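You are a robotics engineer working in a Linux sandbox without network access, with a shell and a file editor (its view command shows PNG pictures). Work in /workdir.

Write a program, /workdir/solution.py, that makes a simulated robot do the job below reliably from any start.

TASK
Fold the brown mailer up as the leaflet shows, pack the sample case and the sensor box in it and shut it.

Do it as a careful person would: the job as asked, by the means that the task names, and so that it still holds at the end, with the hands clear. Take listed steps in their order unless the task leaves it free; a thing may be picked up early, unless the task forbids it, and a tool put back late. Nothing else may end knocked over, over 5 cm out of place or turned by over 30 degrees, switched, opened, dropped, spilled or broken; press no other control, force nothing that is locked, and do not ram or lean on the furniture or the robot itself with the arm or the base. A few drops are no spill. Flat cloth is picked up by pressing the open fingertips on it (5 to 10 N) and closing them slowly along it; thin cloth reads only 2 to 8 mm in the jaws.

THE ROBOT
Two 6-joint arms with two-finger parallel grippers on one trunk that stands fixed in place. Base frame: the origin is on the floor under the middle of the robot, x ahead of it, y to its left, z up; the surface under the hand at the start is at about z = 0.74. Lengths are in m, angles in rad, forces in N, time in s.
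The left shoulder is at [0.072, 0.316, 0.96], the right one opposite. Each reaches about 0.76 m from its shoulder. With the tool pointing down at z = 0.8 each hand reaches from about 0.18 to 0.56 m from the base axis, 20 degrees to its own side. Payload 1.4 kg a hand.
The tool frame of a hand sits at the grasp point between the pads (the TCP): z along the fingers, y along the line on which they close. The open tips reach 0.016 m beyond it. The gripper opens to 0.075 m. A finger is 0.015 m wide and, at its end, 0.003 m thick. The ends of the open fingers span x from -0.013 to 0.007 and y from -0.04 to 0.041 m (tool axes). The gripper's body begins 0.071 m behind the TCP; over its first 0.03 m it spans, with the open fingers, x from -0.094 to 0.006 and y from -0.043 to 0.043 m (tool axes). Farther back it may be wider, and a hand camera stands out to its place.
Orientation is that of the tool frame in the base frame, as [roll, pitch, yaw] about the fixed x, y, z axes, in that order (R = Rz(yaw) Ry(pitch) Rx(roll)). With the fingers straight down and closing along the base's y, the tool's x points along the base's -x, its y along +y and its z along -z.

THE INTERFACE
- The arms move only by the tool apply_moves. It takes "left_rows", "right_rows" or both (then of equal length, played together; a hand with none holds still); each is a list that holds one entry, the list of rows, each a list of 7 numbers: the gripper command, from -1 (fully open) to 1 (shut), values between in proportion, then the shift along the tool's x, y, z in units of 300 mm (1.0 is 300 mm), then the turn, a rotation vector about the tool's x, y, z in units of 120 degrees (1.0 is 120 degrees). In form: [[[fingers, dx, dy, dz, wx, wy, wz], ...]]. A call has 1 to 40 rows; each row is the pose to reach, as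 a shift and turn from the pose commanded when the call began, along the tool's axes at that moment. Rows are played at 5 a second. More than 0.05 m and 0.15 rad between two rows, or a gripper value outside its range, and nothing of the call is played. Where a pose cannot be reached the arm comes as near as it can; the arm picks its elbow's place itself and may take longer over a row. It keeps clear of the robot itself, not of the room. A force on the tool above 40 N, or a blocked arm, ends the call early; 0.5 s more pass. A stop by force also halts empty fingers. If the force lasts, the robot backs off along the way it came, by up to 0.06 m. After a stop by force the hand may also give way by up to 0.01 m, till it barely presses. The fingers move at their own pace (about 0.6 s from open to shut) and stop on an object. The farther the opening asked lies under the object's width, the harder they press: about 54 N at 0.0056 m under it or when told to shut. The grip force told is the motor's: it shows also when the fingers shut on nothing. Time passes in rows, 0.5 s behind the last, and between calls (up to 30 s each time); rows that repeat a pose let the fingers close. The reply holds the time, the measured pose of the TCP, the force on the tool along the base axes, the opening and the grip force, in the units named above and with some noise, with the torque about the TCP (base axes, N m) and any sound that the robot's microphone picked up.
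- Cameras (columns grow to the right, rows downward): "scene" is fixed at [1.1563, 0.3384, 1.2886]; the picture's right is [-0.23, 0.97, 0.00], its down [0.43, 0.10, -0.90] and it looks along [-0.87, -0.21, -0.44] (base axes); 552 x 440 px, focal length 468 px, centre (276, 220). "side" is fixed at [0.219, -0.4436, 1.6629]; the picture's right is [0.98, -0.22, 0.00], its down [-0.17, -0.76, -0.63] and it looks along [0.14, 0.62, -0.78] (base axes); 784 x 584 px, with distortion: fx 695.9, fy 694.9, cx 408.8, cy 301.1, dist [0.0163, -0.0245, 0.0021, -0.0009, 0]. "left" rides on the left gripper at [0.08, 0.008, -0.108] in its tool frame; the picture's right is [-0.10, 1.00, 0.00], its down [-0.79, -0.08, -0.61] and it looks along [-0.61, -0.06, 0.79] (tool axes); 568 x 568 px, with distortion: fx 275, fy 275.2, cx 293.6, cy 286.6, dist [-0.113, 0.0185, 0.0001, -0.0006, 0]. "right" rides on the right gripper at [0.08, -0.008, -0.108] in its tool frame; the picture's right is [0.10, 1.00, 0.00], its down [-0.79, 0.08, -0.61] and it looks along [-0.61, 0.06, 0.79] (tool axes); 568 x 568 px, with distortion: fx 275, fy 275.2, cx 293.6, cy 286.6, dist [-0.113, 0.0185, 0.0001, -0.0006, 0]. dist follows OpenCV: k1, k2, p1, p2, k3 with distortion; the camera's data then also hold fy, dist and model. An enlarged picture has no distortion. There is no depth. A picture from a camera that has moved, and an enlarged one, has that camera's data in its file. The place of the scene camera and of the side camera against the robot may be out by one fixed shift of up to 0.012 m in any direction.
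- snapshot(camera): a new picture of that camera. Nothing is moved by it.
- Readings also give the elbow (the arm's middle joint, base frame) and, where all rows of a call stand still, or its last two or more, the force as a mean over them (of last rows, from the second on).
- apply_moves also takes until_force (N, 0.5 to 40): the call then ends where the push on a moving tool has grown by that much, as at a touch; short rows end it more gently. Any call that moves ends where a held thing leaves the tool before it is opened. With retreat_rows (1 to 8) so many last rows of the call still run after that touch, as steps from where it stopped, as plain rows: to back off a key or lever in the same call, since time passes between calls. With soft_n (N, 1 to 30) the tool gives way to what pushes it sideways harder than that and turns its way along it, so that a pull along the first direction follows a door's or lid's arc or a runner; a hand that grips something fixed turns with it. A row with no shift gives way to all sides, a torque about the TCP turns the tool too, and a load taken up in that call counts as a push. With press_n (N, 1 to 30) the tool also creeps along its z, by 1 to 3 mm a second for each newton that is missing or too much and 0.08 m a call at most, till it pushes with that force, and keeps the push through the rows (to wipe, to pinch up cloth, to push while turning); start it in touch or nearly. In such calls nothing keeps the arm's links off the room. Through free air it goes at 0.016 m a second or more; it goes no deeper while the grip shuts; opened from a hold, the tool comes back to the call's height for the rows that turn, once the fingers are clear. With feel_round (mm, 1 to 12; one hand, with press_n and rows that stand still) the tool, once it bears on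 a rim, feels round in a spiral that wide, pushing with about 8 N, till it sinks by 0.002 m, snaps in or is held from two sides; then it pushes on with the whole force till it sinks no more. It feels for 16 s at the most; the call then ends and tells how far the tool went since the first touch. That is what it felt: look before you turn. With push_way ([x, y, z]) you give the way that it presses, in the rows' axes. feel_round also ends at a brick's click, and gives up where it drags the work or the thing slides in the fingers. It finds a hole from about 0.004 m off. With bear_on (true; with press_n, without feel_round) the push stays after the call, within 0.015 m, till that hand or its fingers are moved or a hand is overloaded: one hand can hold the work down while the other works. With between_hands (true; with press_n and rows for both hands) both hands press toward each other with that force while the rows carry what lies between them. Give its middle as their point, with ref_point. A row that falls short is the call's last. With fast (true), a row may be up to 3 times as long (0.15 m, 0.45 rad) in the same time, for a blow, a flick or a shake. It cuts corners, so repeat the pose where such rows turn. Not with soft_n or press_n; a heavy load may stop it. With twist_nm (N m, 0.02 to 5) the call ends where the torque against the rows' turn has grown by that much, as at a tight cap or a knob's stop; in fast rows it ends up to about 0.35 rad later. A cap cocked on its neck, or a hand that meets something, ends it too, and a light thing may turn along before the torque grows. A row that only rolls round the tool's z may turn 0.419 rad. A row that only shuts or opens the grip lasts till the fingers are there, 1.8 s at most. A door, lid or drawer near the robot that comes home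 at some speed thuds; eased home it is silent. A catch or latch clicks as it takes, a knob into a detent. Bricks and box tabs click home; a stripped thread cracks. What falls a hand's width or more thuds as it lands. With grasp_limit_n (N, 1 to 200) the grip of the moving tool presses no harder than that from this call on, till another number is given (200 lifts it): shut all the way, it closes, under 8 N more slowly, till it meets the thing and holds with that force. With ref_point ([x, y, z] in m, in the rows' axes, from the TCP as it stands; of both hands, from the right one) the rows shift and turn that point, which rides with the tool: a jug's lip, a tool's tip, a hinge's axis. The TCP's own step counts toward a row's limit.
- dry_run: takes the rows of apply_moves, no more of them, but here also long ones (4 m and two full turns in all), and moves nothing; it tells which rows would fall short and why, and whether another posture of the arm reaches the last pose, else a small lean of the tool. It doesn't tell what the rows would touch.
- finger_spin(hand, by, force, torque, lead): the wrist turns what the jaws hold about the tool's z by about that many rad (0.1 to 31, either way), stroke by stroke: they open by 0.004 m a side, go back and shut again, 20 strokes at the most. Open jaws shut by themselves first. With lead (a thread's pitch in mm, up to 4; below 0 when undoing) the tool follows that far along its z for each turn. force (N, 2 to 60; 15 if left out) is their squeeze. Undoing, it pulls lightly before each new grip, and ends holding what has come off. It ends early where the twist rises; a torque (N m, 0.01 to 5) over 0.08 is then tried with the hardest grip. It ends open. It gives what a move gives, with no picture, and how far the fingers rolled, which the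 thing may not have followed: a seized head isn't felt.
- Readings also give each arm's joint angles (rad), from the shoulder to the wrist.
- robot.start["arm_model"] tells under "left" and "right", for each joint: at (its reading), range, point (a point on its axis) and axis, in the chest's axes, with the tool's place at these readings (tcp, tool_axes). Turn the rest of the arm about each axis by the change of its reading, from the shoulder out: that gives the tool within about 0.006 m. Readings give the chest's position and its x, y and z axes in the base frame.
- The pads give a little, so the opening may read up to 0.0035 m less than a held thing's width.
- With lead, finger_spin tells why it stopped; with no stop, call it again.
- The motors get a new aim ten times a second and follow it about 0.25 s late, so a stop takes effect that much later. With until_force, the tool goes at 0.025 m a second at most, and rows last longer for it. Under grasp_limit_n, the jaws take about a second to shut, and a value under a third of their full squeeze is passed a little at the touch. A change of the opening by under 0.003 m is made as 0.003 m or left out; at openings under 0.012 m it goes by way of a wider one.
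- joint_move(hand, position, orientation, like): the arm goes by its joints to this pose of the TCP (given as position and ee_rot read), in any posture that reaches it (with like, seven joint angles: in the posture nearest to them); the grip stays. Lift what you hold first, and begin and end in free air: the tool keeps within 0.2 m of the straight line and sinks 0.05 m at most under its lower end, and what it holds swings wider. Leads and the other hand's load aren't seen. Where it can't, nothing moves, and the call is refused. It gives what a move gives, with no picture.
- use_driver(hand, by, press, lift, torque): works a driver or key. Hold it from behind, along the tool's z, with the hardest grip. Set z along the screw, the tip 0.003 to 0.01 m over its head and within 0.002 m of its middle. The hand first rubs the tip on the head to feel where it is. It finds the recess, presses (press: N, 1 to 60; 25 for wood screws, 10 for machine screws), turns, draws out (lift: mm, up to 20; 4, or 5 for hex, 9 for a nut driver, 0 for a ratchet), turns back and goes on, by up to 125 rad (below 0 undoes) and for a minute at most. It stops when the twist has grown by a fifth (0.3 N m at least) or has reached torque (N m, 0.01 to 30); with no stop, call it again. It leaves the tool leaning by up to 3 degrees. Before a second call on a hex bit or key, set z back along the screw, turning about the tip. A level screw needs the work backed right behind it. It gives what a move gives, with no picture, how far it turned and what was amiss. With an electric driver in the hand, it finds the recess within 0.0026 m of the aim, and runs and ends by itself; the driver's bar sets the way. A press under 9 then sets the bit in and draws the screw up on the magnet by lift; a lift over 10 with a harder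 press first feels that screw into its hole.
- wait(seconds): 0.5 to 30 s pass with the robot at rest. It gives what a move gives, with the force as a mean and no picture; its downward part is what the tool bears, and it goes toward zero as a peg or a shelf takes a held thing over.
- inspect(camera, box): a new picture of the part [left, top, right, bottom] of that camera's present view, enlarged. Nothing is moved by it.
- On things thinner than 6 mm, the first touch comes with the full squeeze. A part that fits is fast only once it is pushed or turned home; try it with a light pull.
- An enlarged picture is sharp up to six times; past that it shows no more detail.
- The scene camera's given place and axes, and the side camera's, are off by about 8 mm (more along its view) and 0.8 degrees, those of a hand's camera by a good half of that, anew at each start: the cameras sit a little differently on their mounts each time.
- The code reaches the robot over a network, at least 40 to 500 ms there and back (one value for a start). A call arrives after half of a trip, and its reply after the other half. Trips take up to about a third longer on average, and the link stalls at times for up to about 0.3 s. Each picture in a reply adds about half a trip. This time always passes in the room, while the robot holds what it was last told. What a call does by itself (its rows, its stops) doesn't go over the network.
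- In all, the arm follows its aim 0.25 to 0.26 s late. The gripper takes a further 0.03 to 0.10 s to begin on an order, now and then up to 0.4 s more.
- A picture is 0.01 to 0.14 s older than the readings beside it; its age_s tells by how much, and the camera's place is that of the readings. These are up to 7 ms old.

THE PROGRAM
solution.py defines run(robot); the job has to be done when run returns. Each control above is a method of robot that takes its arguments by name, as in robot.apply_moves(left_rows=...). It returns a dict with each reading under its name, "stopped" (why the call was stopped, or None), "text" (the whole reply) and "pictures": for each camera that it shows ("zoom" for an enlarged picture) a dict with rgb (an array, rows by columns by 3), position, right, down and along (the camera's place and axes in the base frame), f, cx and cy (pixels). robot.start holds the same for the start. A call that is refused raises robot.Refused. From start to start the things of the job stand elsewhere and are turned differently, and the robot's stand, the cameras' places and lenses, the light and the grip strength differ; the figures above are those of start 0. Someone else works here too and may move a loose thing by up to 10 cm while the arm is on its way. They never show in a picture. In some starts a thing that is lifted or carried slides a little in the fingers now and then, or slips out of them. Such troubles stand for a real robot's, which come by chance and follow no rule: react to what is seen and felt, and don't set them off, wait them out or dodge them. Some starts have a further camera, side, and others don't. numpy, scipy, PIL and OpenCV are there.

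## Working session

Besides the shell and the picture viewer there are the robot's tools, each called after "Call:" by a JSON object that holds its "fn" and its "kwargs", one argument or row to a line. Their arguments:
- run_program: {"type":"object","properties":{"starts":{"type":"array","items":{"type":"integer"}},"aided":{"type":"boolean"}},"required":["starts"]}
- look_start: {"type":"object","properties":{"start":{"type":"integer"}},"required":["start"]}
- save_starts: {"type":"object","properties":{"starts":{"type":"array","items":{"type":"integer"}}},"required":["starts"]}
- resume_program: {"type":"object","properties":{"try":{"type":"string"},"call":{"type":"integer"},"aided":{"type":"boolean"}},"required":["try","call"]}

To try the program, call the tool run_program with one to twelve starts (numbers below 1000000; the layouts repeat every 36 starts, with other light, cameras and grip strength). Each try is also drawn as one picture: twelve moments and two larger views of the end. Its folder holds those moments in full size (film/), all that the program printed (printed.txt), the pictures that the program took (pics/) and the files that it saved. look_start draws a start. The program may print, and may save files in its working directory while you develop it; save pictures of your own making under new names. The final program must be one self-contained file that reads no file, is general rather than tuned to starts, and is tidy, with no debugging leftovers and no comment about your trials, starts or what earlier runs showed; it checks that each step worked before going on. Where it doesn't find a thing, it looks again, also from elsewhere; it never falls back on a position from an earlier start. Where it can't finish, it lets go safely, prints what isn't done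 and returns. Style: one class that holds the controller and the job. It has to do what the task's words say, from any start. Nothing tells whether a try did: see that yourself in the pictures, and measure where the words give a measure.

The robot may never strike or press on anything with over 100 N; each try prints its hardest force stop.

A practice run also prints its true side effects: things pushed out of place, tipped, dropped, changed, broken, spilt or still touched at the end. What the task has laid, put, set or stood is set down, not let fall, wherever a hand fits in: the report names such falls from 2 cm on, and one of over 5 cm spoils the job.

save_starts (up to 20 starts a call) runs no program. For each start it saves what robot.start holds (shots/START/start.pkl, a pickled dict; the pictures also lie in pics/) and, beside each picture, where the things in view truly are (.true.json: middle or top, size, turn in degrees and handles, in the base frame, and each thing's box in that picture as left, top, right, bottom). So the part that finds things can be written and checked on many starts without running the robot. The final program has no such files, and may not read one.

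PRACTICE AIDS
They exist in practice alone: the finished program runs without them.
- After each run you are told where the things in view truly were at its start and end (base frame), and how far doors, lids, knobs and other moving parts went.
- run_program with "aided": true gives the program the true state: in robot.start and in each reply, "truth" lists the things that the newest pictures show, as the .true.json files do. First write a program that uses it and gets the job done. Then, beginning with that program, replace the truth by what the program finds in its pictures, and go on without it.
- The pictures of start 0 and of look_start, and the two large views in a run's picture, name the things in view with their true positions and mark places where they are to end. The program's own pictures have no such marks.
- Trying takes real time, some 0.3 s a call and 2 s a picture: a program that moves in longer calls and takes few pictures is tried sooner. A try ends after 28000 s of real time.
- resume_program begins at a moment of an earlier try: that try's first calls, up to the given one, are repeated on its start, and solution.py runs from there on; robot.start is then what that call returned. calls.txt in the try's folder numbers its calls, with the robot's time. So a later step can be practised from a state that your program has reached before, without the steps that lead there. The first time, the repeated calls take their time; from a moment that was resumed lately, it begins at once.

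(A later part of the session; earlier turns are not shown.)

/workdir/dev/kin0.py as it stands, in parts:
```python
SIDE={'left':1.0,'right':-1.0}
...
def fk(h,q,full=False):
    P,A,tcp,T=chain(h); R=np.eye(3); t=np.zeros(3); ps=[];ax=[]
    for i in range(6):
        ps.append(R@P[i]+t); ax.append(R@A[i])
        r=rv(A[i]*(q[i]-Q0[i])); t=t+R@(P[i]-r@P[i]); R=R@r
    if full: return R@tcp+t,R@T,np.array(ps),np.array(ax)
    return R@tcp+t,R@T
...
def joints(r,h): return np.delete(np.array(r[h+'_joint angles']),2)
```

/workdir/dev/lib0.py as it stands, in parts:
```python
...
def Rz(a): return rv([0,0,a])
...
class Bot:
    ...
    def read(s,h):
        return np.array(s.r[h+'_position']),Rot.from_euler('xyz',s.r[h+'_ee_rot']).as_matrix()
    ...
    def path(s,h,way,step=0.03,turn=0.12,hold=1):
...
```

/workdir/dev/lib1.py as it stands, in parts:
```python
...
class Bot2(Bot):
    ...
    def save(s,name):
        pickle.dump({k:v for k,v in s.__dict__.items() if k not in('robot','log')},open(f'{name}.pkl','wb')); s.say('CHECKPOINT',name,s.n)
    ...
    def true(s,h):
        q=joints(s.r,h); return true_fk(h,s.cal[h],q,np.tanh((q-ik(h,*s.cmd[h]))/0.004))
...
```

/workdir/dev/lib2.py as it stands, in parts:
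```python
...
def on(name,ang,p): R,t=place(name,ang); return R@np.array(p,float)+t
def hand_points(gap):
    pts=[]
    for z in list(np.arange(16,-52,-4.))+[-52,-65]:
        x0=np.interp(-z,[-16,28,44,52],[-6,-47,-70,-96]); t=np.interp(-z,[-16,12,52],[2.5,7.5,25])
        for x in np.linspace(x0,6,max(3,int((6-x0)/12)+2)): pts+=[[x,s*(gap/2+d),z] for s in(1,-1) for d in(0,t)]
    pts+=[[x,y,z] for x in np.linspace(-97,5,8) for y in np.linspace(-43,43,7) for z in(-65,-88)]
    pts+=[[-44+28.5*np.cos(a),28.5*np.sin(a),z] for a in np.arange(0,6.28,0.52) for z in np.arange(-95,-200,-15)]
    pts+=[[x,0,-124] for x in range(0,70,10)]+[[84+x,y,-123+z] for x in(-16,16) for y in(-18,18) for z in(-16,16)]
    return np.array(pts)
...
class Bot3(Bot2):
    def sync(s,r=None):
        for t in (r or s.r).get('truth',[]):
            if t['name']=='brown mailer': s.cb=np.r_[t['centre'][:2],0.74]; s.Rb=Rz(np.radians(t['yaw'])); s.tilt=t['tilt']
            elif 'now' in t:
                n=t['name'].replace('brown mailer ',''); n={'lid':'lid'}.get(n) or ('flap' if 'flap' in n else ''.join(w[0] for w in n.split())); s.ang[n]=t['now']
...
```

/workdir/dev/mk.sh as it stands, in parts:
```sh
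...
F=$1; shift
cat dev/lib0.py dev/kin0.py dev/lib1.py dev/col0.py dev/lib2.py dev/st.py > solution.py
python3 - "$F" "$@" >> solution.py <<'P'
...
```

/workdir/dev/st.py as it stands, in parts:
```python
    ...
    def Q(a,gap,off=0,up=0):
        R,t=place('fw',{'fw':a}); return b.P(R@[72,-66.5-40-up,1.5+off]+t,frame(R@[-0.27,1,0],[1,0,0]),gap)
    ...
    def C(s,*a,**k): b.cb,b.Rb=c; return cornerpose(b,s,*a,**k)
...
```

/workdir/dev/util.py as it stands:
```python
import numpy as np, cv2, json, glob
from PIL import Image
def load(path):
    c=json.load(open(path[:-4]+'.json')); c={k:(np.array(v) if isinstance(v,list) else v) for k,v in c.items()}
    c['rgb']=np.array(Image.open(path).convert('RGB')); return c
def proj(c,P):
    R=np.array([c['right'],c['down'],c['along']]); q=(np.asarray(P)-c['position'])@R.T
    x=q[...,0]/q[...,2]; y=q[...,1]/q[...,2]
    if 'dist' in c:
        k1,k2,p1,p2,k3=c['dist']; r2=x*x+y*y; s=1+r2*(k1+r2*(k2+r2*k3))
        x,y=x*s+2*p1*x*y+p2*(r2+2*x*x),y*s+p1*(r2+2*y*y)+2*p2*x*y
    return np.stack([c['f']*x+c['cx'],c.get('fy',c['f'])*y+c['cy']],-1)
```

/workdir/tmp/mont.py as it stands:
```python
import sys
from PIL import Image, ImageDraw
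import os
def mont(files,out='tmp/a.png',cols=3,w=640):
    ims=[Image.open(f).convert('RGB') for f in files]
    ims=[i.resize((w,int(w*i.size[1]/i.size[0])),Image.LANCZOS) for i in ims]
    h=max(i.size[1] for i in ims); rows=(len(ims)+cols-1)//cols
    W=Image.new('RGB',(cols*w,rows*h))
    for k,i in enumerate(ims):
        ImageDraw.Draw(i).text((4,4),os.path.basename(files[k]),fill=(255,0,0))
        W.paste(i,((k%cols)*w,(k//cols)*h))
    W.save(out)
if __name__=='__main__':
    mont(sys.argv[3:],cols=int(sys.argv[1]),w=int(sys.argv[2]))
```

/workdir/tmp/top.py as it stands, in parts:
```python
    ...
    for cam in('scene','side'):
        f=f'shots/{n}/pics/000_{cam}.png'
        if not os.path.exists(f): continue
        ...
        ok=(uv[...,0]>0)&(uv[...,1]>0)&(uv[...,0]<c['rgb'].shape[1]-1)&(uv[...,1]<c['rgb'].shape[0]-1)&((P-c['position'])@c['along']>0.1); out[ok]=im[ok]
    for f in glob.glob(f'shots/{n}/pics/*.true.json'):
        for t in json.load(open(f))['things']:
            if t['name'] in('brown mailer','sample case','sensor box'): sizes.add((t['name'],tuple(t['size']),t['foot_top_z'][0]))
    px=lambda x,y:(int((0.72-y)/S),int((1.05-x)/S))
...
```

View /workdir/tmp/a.png

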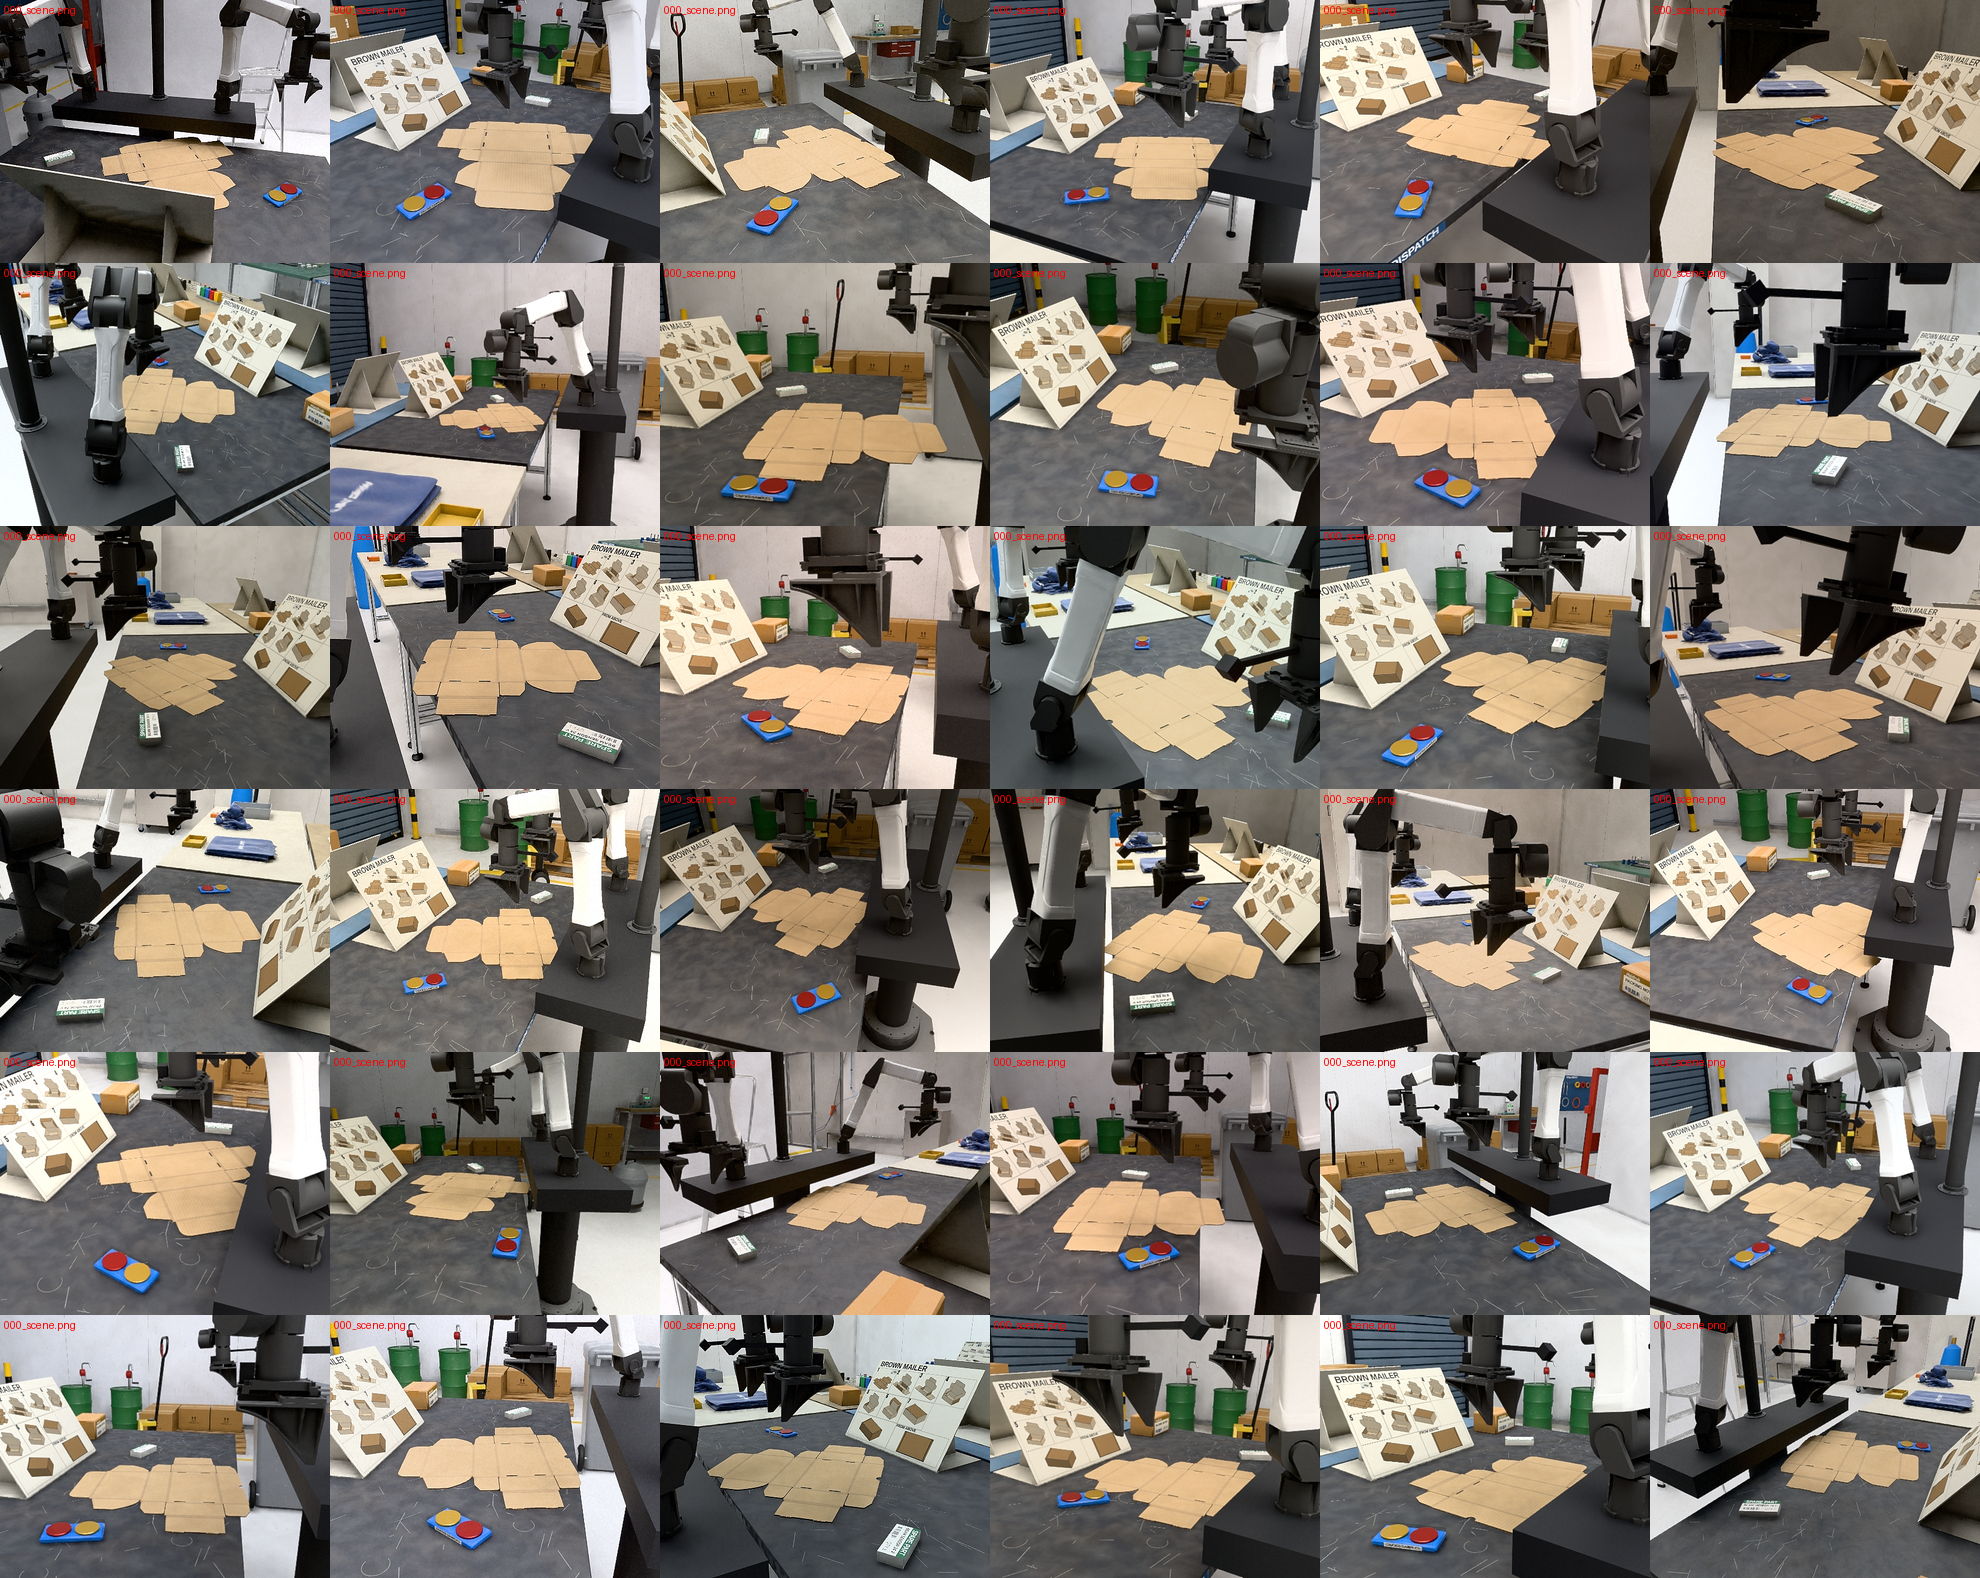

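```bash
cd /workdir; cat > tmp/lay.py <<'P'
import sys,json,glob,pickle
exec(open('dev/lib0.py').read()); exec(open('dev/util.py').read())
src=open('dev/lib2.py').read(); exec(src[:src.index('def hand_points')])
L={}
for n in range(36):
    T={}
    for f in glob.glob(f'shots/{n}/pics/*.true.json'):
        for t in json.load(open(f))['things']: T[t['name']]=t
    L[n]={k:v for k,v in T.items() if 'now' not in v}
names=set(k for v in L.values() for k in v); print(names)
pickle.dump(L,open('tmp/layouts.pkl','wb'))
ims=[]
for n in range(36):
    # rectified top view from all start pictures
    xs=np.arange(1.05,0.0,-0.0035); ys=np.arange(0.7,-0.7,-0.0045); X,Y=np.meshgrid(xs,ys,indexing='ij'); G=np.dstack([X,Y,X*0+0.74])
    out=np.zeros(X.shape+(3,),'u1'); 
    for cam in('scene','side'):
        c=load(f'shots/{n}/pics/000_{cam}.png'); uv=proj(c,G).astype('f4'); im=cv2.remap(c['rgb'],uv[...,0],uv[...,1],cv2.INTER_LINEAR); m=im.sum(2)>0; out[m]=im[m]
    px=lambda p:(int((0.7-p[1])/0.0045),int((1.05-p[0])/0.0035))
    for k,t in L[n].items():
        if 'centre' not in t: continue
        R=Rz(np.radians(t['yaw']))[:2,:2]; s=np.array(t['size'][:2])/2
        cv2.polylines(out,[np.array([px(t['centre'][:2]+R@(s*v)) for v in([1,1],[1,-1],[-1,-1],[-1,1])])],True,(255,0,0),1)
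    cv2.putText(out,str(n),(5,20),0,0.7,(255,255,0),2); cv2.circle(out,px([0.39,0]),3,(0,255,0),-1); ims.append(out)
    m=L[n]['brown mailer']; f=lambda k:(L[n][k]['centre'][:2],L[n][k]['yaw']) if k in L[n] else None
    print(n,m['centre'][:2],m['yaw'],f('sample case'),f('sensor box'),[ (k[:7],f(k)) for k in names if k not in('brown mailer','sample case','sensor box','brown mailer inside') and k in L[n]])
Image.fromarray(np.vstack([np.hstack(ims[i*6:i*6+6]) for i in range(6)])).save('tmp/a.png')
P
python3 tmp/lay.py
```

```text
{'brown mailer', 'brown mailer inside', 'sensor box', 'sample case'}
0 [0.276, 0.125] -59.0 ([0.415, 0.515], 140.0) ([0.397, -0.258], -43.0) []
1 [0.411, 0.107] 25.0 ([0.464, 0.479], -102.0) ([0.478, -0.228], -177.0) []
2 [0.328, 0.041] -80.0 ([0.576, 0.309], 44.0) ([0.513, -0.152], -106.0) []
3 [0.397, 0.145] 21.0 ([0.482, 0.516], 35.0) ([0.437, -0.248], -94.0) []
4 [0.467, 0.094] -165.0 ([0.374, 0.407], -57.0) ([0.461, -0.361], 82.0) []
5 [0.41, 0.002] -56.0 ([0.559, 0.329], 37.0) ([0.484, -0.3], 126.0) []
6 [0.406, 0.152] -128.0 ([0.583, 0.426], -78.0) ([0.314, -0.233], 64.0) []
7 [0.412, 0.124] -63.0 ([0.442, 0.403], -66.0) ([0.548, -0.183], -56.0) []
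8 [0.535, 0.203] 97.0 ([0.545, 0.495], -177.0) ([0.704, -0.14], 39.0) []
9 [0.429, 0.132] -94.0 ([0.54, 0.487], -173.0) ([0.63, -0.147], -137.0) []
10 [0.363, 0.046] -61.0 ([0.341, 0.342], -8.0) ([0.374, -0.322], -145.0) []
11 [0.374, 0.139] -111.0 ([0.532, 0.398], -174.0) ([0.441, -0.214], 60.0) []
12 [0.394, 0.183] -57.0 ([0.486, 0.523], -7.0) ([0.362, -0.11], 92.0) []
13 [0.413, 0.074] -113.0 ([0.65, 0.413], -91.0) ([0.486, -0.326], 124.0) []
14 [0.366, 0.078] -94.0 ([0.484, 0.337], -36.0) ([0.458, -0.275], -55.0) []
15 [0.351, -0.065] -79.0 ([0.529, 0.374], -117.0) ([0.582, -0.263], 125.0) []
16 [0.299, 0.048] -110.0 ([0.491, 0.4], -96.0) ([0.321, -0.29], 92.0) []
17 [0.388, 0.045] -79.0 ([0.531, 0.441], 135.0) ([0.612, -0.17], -129.0) []
18 [0.331, 0.129] -68.0 ([0.454, 0.472], -155.0) ([0.295, -0.271], -157.0) []
19 [0.351, 0.023] -67.0 ([0.51, 0.386], -137.0) ([0.375, -0.35], 68.0) []
20 [0.319, 0.09] -106.0 ([0.253, 0.493], 40.0) ([0.411, -0.365], 54.0) []
21 [0.345, 0.054] -127.0 ([0.571, 0.337], -124.0) ([0.269, -0.27], 180.0) []
22 [0.394, 0.081] -70.0 ([0.61, 0.527], 6.0) ([0.624, -0.143], 23.0) []
23 [0.358, 0.316] 154.0 ([0.289, 0.573], -20.0) ([0.484, -0.257], 41.0) []
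24 [0.375, -0.133] 33.0 ([0.352, 0.318], -15.0) ([0.329, -0.409], 6.0) []
25 [0.393, 0.061] -12.0 ([0.237, 0.508], 81.0) ([0.397, -0.151], 120.0) []
26 [0.272, -0.018] -73.0 ([0.261, 0.427], 77.0) ([0.312, -0.451], -15.0) []
27 [0.539, 0.043] 94.0 ([0.388, 0.29], -143.0) ([0.537, -0.27], 165.0) []
28 [0.292, 0.105] -83.0 ([0.237, 0.484], -169.0) ([0.485, -0.089], 179.0) []
29 [0.347, 0.041] -101.0 ([0.436, 0.375], -109.0) ([0.382, -0.423], -60.0) []
30 [0.4, 0.117] -84.0 ([0.614, 0.409], 15.0) ([0.606, -0.156], -111.0) []
31 [0.38, -0.007] -78.0 ([0.467, 0.326], 150.0) ([0.428, -0.388], 50.0) []
32 [0.498, -0.007] 46.0 ([0.541, 0.42], -74.0) ([0.429, -0.358], -149.0) []
33 [0.356, 0.027] -83.0 ([0.545, 0.278], 50.0) ([0.305, -0.309], -151.0) []
34 [0.372, 0.141] -177.0 ([0.402, 0.397], -155.0) ([0.594, -0.283], 33.0) []
35 [0.27, 0.041] -77.0 ([0.529, 0.268], 15.0) ([0.283, -0.339], 29.0) []
```

View /workdir/tmp/a.png

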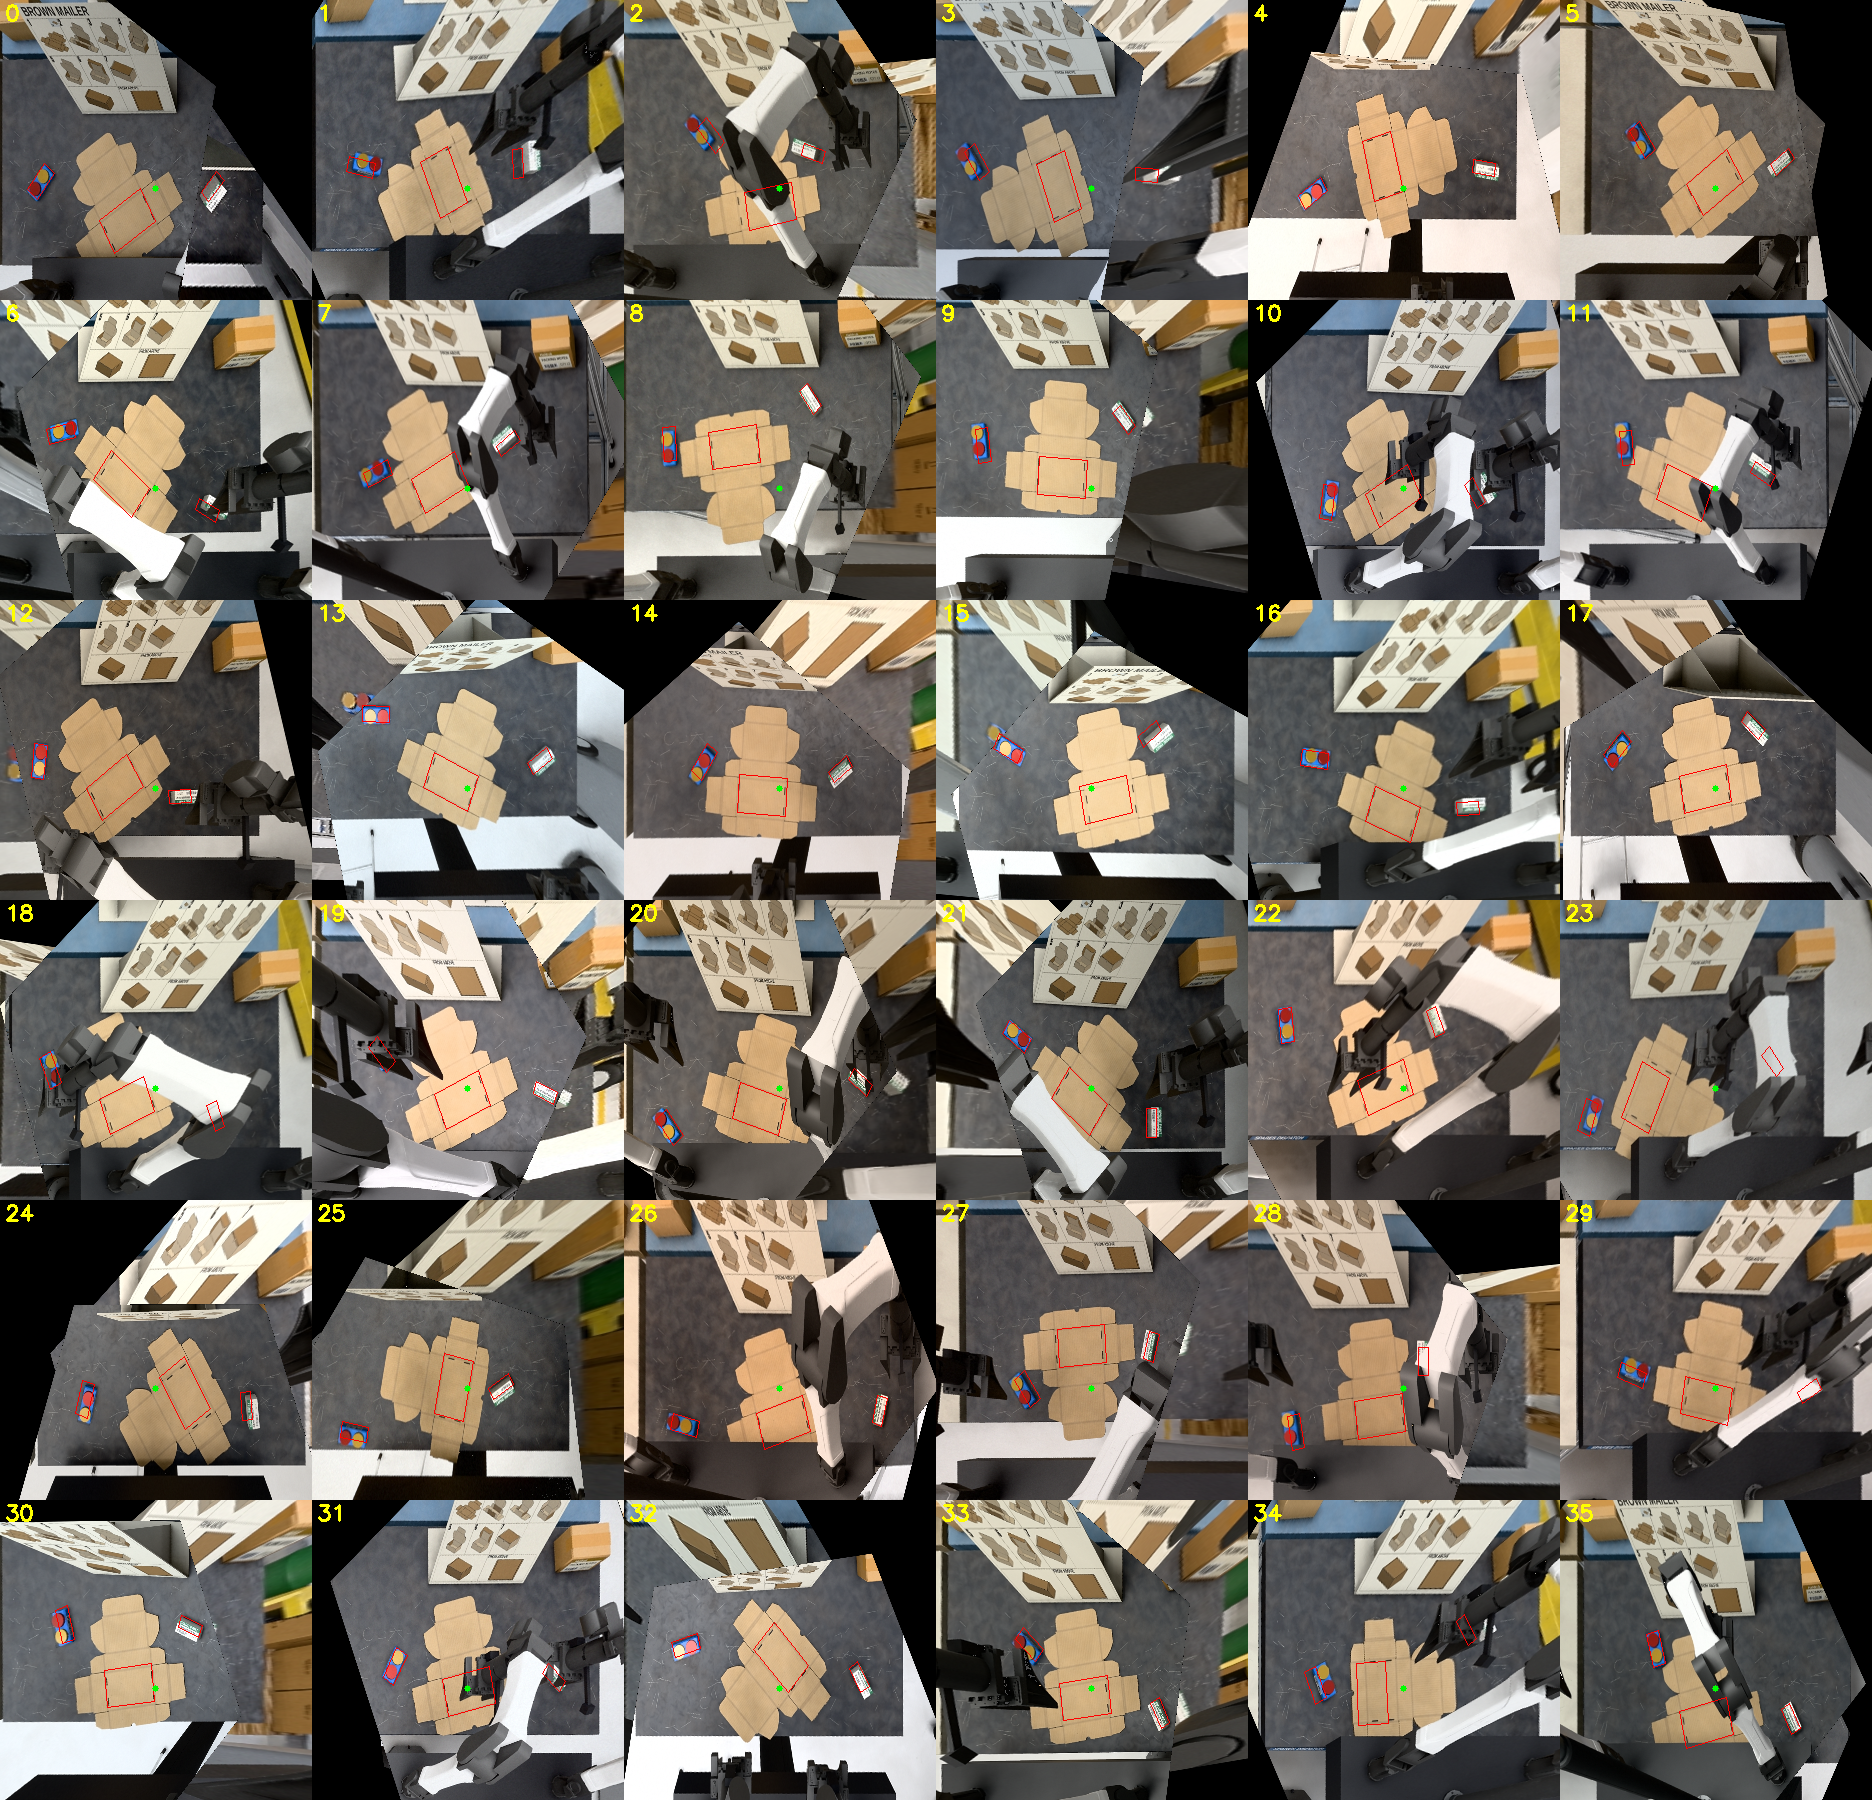

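```bash
cd /workdir; for r in 035 037 042 045 046 055 059; do echo $r $(ls runs/${r}_start14/pics | grep png | grep -v zoom | grep -v 000_ | sed 's/.png//' | tr '\n' ' '); done; ls runs/059_start14 runs/059_start14/pics | head -40; cat dev/e5.py; head -c 600 runs/059_start14/calls.txt
```

```text
035 041_right 052_right 072_left 083_left 100_right 127_left
037 163_right 165_right 174_right 177_right 189_right 201_left
042 207_right 211_left 218_left 222_right 224_right 225_left 227_left 231_right 232_left 236_right 238_right 240_right 242_right 245_right 247_right
045 281_right 286_right 289_left 293_left 295_left 298_left 300_left 303_left 305_left 308_left 310_left 313_left 318_left
046 319_left 322_right 325_left 334_left 338_left 342_left 351_right 354_right
055 419_right 421_right 423_right 425_right 427_right 429_right 431_right 433_right 445_right
059 420_right 426_right 429_right 431_right 435_right 438_right 440_right 442_right 444_right 446_right 448_right 456_right
runs/059_start14:
bend.pkl
calls.txt
film
film.png
log.txt
pics
printed.txt
solution.py
takeover.pkl
tuck.pkl

runs/059_start14/pics:
409_zoom.json
409_zoom.png
412_zoom.json
412_zoom.png
416_zoom.json
416_zoom.png
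418_zoom.json
418_zoom.png
420_right.json
420_right.png
426_right.json
426_right.png
429_right.json
429_right.png
431_right.json
431_right.png
435_right.json
435_right.png
438_right.json
438_right.png
440_right.json
440_right.png
442_right.json
442_right.png
444_right.json
444_right.png
446_right.json
def run(robot):
    b=setup(robot,'/workdir/runs/014_start9/c2.pkl'); W=b.W
    xr=[0,-1,0]; dn=[0,0,-1]; Y=-93
    sy=np.sign(frame(dn,xr)[0,1]); pt=(0,37.5*sy,16); b.snap('right')
    def P(a,r,t,dz=0): a,t=np.radians([a,t]); return W([105+r*np.cos(a),Y,r*np.sin(a)-4+dz],[-np.sin(t),0,-np.cos(t)],xr,-1,pt)
    for t0,A,k,f,st in((4,35,0,6,0.008),):
        b.mv(right=[P(0,74,t0,15)]); b.mv(right=[P(0,72,t0),P(0,62,t0)],step=0.003)
        b.mv(right=[(None,)],F={'right':b.Rb@[-f,0,-2]},hold=3); b.rep('right')
        a=np.radians(A)
        b.mv(right=[P(a,62,t0-k*a) for a in np.linspace(0,A,4)[1:]],step=st,turn=0.14,F={'right':b.Rb@[-f*np.cos(a/2),0,-f*np.sin(a/2)]}); b.rep('right',A)
        b.mv(right=[P(A,85,t0-k*A)],F={'right':[0,0,0]}); b.rep('right','rel')
    for A in(45,60,75,90,105,120,135,150):
        b.mv(right=[P(0,80,25,8)]+[P(a,48,25,4) for a in range(0,A+1,15)],step=0.008); b.rep('right',A)
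        b.mv(right=[P(a,48,25,4) for a in range(A,20,-15)]+[P(0,80,25,8)],step=0.015); b.rep('right','rel')
        if A in(90,150): b.r=robot.wait(seconds=10); b.n+=1; b.rep('right','10s'); b.snap('right')
1 3.5 s apply_moves
2 5.2 s apply_moves
3 9.5 s apply_moves
4 13.8 s apply_moves
5 15.5 s apply_moves
6 18.0 s apply_moves
7 20.0 s apply_moves
8 22.9 s apply_moves
9 24.6 s apply_moves
10 26.6 s apply_moves
11 30.4 s apply_moves
12 32.0 s apply_moves
13 33.7 s apply_moves
14 35.7 s apply_moves
15 40.5 s apply_moves
16 42.0 s apply_moves
17 43.5 s apply_moves
18 43.6 s inspect
19 46.9 s apply_moves
20 48.7 s apply_moves
21 49.8 s apply_moves
22 51.7 s apply_moves
23 51.9 s inspect
24 54.0 s apply_moves
25 57.0 s apply_moves
26 58.2 s apply_moves
27 59.7 s apply_moves
28 63.0 s apply_moves
29 6
```

```bash
cd /workdir/runs; python3 ../tmp/mont.py 4 480 035_start14/pics/{041_right,100_right}.png 037_start14/pics/{163_right,189_right}.png 042_start14/pics/{207_right,224_right,225_left,236_right}.png 045_start14/pics/{286_right,318_left}.png 046_start14/pics/{338_left,354_right}.png 059_start14/pics/{420_right,435_right,446_right,456_right}.png 2>/dev/null || (cd ..; python3 tmp/mont.py 4 480 runs/035_start14/pics/{041_right,100_right}.png runs/037_start14/pics/{163_right,189_right}.png runs/042_start14/pics/{207_right,224_right,225_left,236_right}.png runs/045_start14/pics/{286_right,318_left}.png runs/046_start14/pics/{338_left,354_right}.png runs/059_start14/pics/{420_right,435_right,446_right,456_right}.png)
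```

```text
(no output)
```

View /workdir/tmp/a.png

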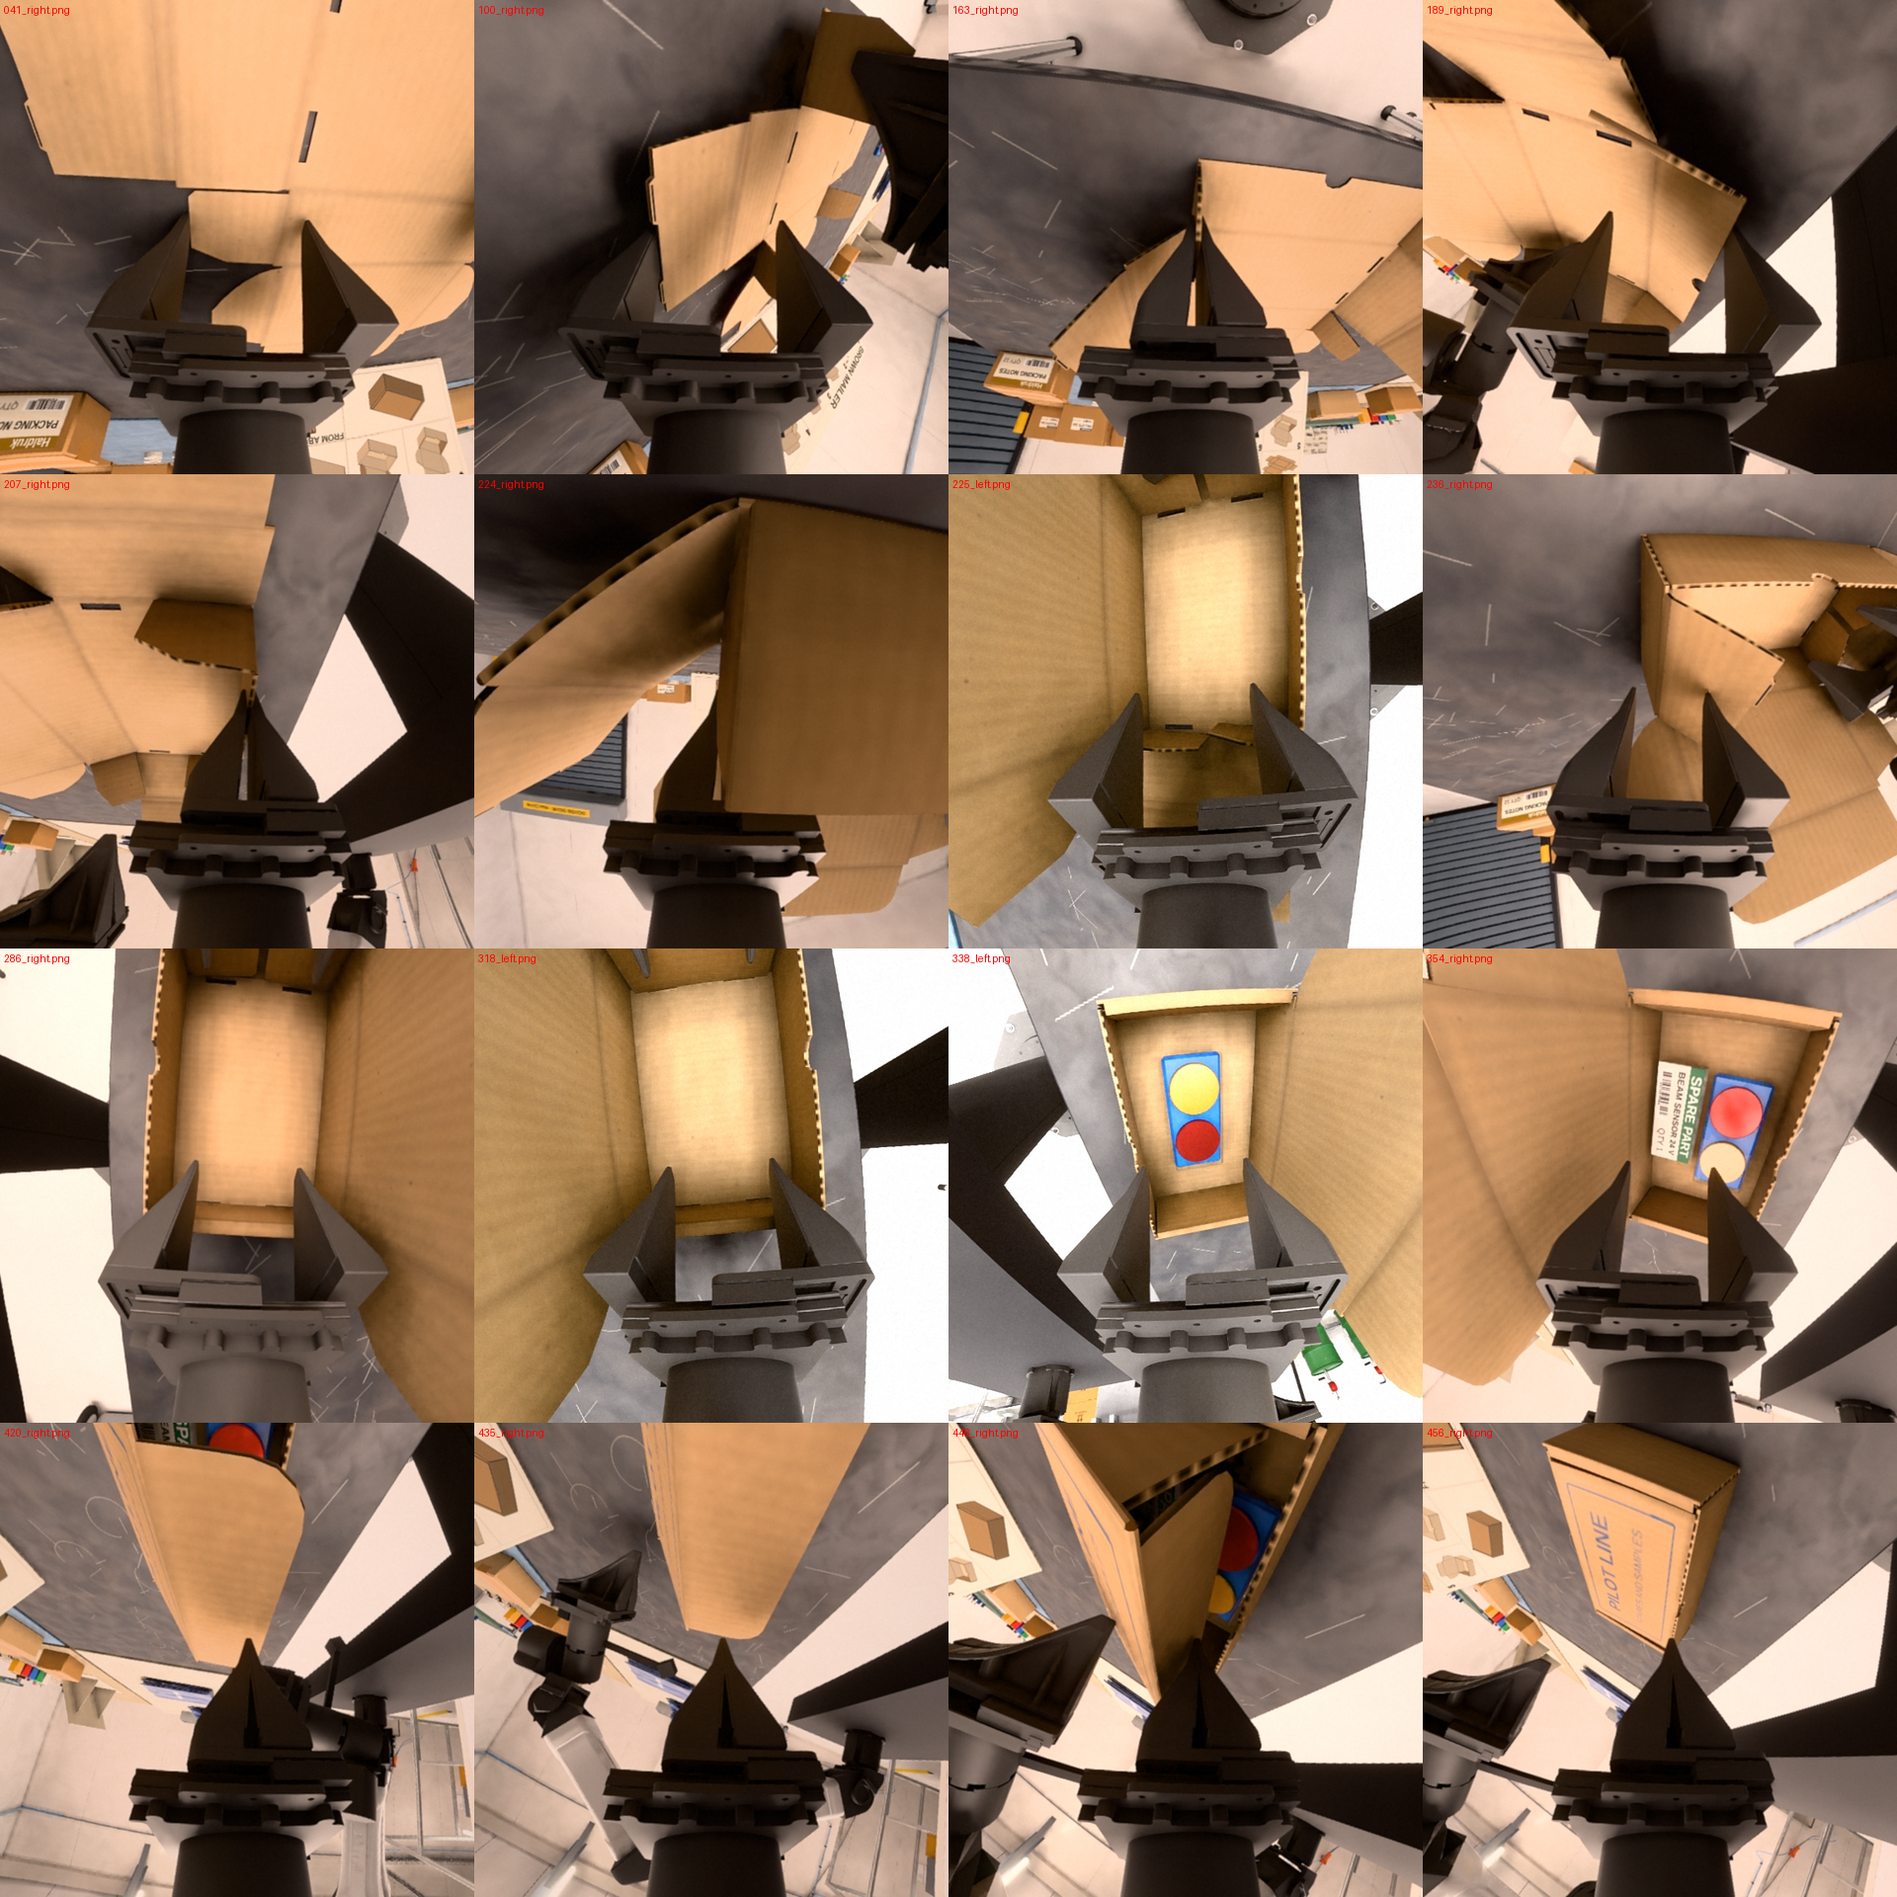

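```bash
cd /workdir; cat > tmp/lay2.py <<'P'
import sys,json,glob,pickle
for f in('lib0','kin0','util'): exec(open(f'dev/{f}.py').read())
E=[];C=[];Q=[]
for n in range(36):
    r=pickle.load(open(f'shots/{n}/start.pkl','rb'))
    for h in SIDE:
        p,R=fk(h,joints(r,h)); E.append(np.r_[(p-r[h+'_position'])*1e3,np.degrees(Rot.from_matrix(R@Rot.from_euler('xyz',r[h+'_ee_rot']).as_matrix().T).as_rotvec())]); Q.append(np.r_[r[h+'_position'],r[h+'_finger_gap']]*[1,SIDE[h],1,1])
        c=r['pictures'][h]; C.append([c['f'],c.get('fy',0),c['cx'],c['cy'],*c.get('dist',[0]*5)[:2],*c['rgb'].shape[:2],*(R.T@(np.array(c['position'])-p)*1e3*[1,SIDE[h],1])])
print(np.abs(E).max(0)); print(np.min(C,0),np.max(C,0)); print(np.min(Q,0),np.max(Q,0)); print([k for k in r]); print(r['chest position'],r['pictures']['scene'].keys())
fs=[f'shots/{n}/pics/000_{h}.png' for n in (0,4,8,12,18,23,26,35) for h in SIDE]
sys.path.insert(0,'tmp'); from mont import mont; mont(fs,'tmp/a.png',6,320)
P
python3 tmp/lay2.py
```

```text
[0.5499 0.527  0.5528 0.1072 0.1523 0.1487]
[ 275.      275.2     293.6     286.6      -0.113     0.0185  568.      568.       79.1335    7.1046 -107.9002] [ 275.      275.2     293.6     286.6      -0.113     0.0185  568.      568.       80.4629    8.4313 -106.6734]
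[ 0.1708 -0.0172  0.9471  0.0749] [0.376  0.5977 1.026  0.0752]
['stopped', 'text', 'clock', 'left_position', 'left_ee_rot', 'left_force', 'left_moment', 'left_finger_gap', 'left_finger_force', 'left_joint angles', 'left_elbow', 'right_position', 'right_ee_rot', 'right_force', 'right_moment', 'right_finger_gap', 'right_finger_force', 'right_joint angles', 'right_elbow', 'chest position', 'chest axes', 'pictures', 'arm_model']
[0.0, -0.0001, 0.9601] dict_keys(['position', 'right', 'down', 'along', 'f', 'cx', 'cy', 'age_s', 'rgb'])
```

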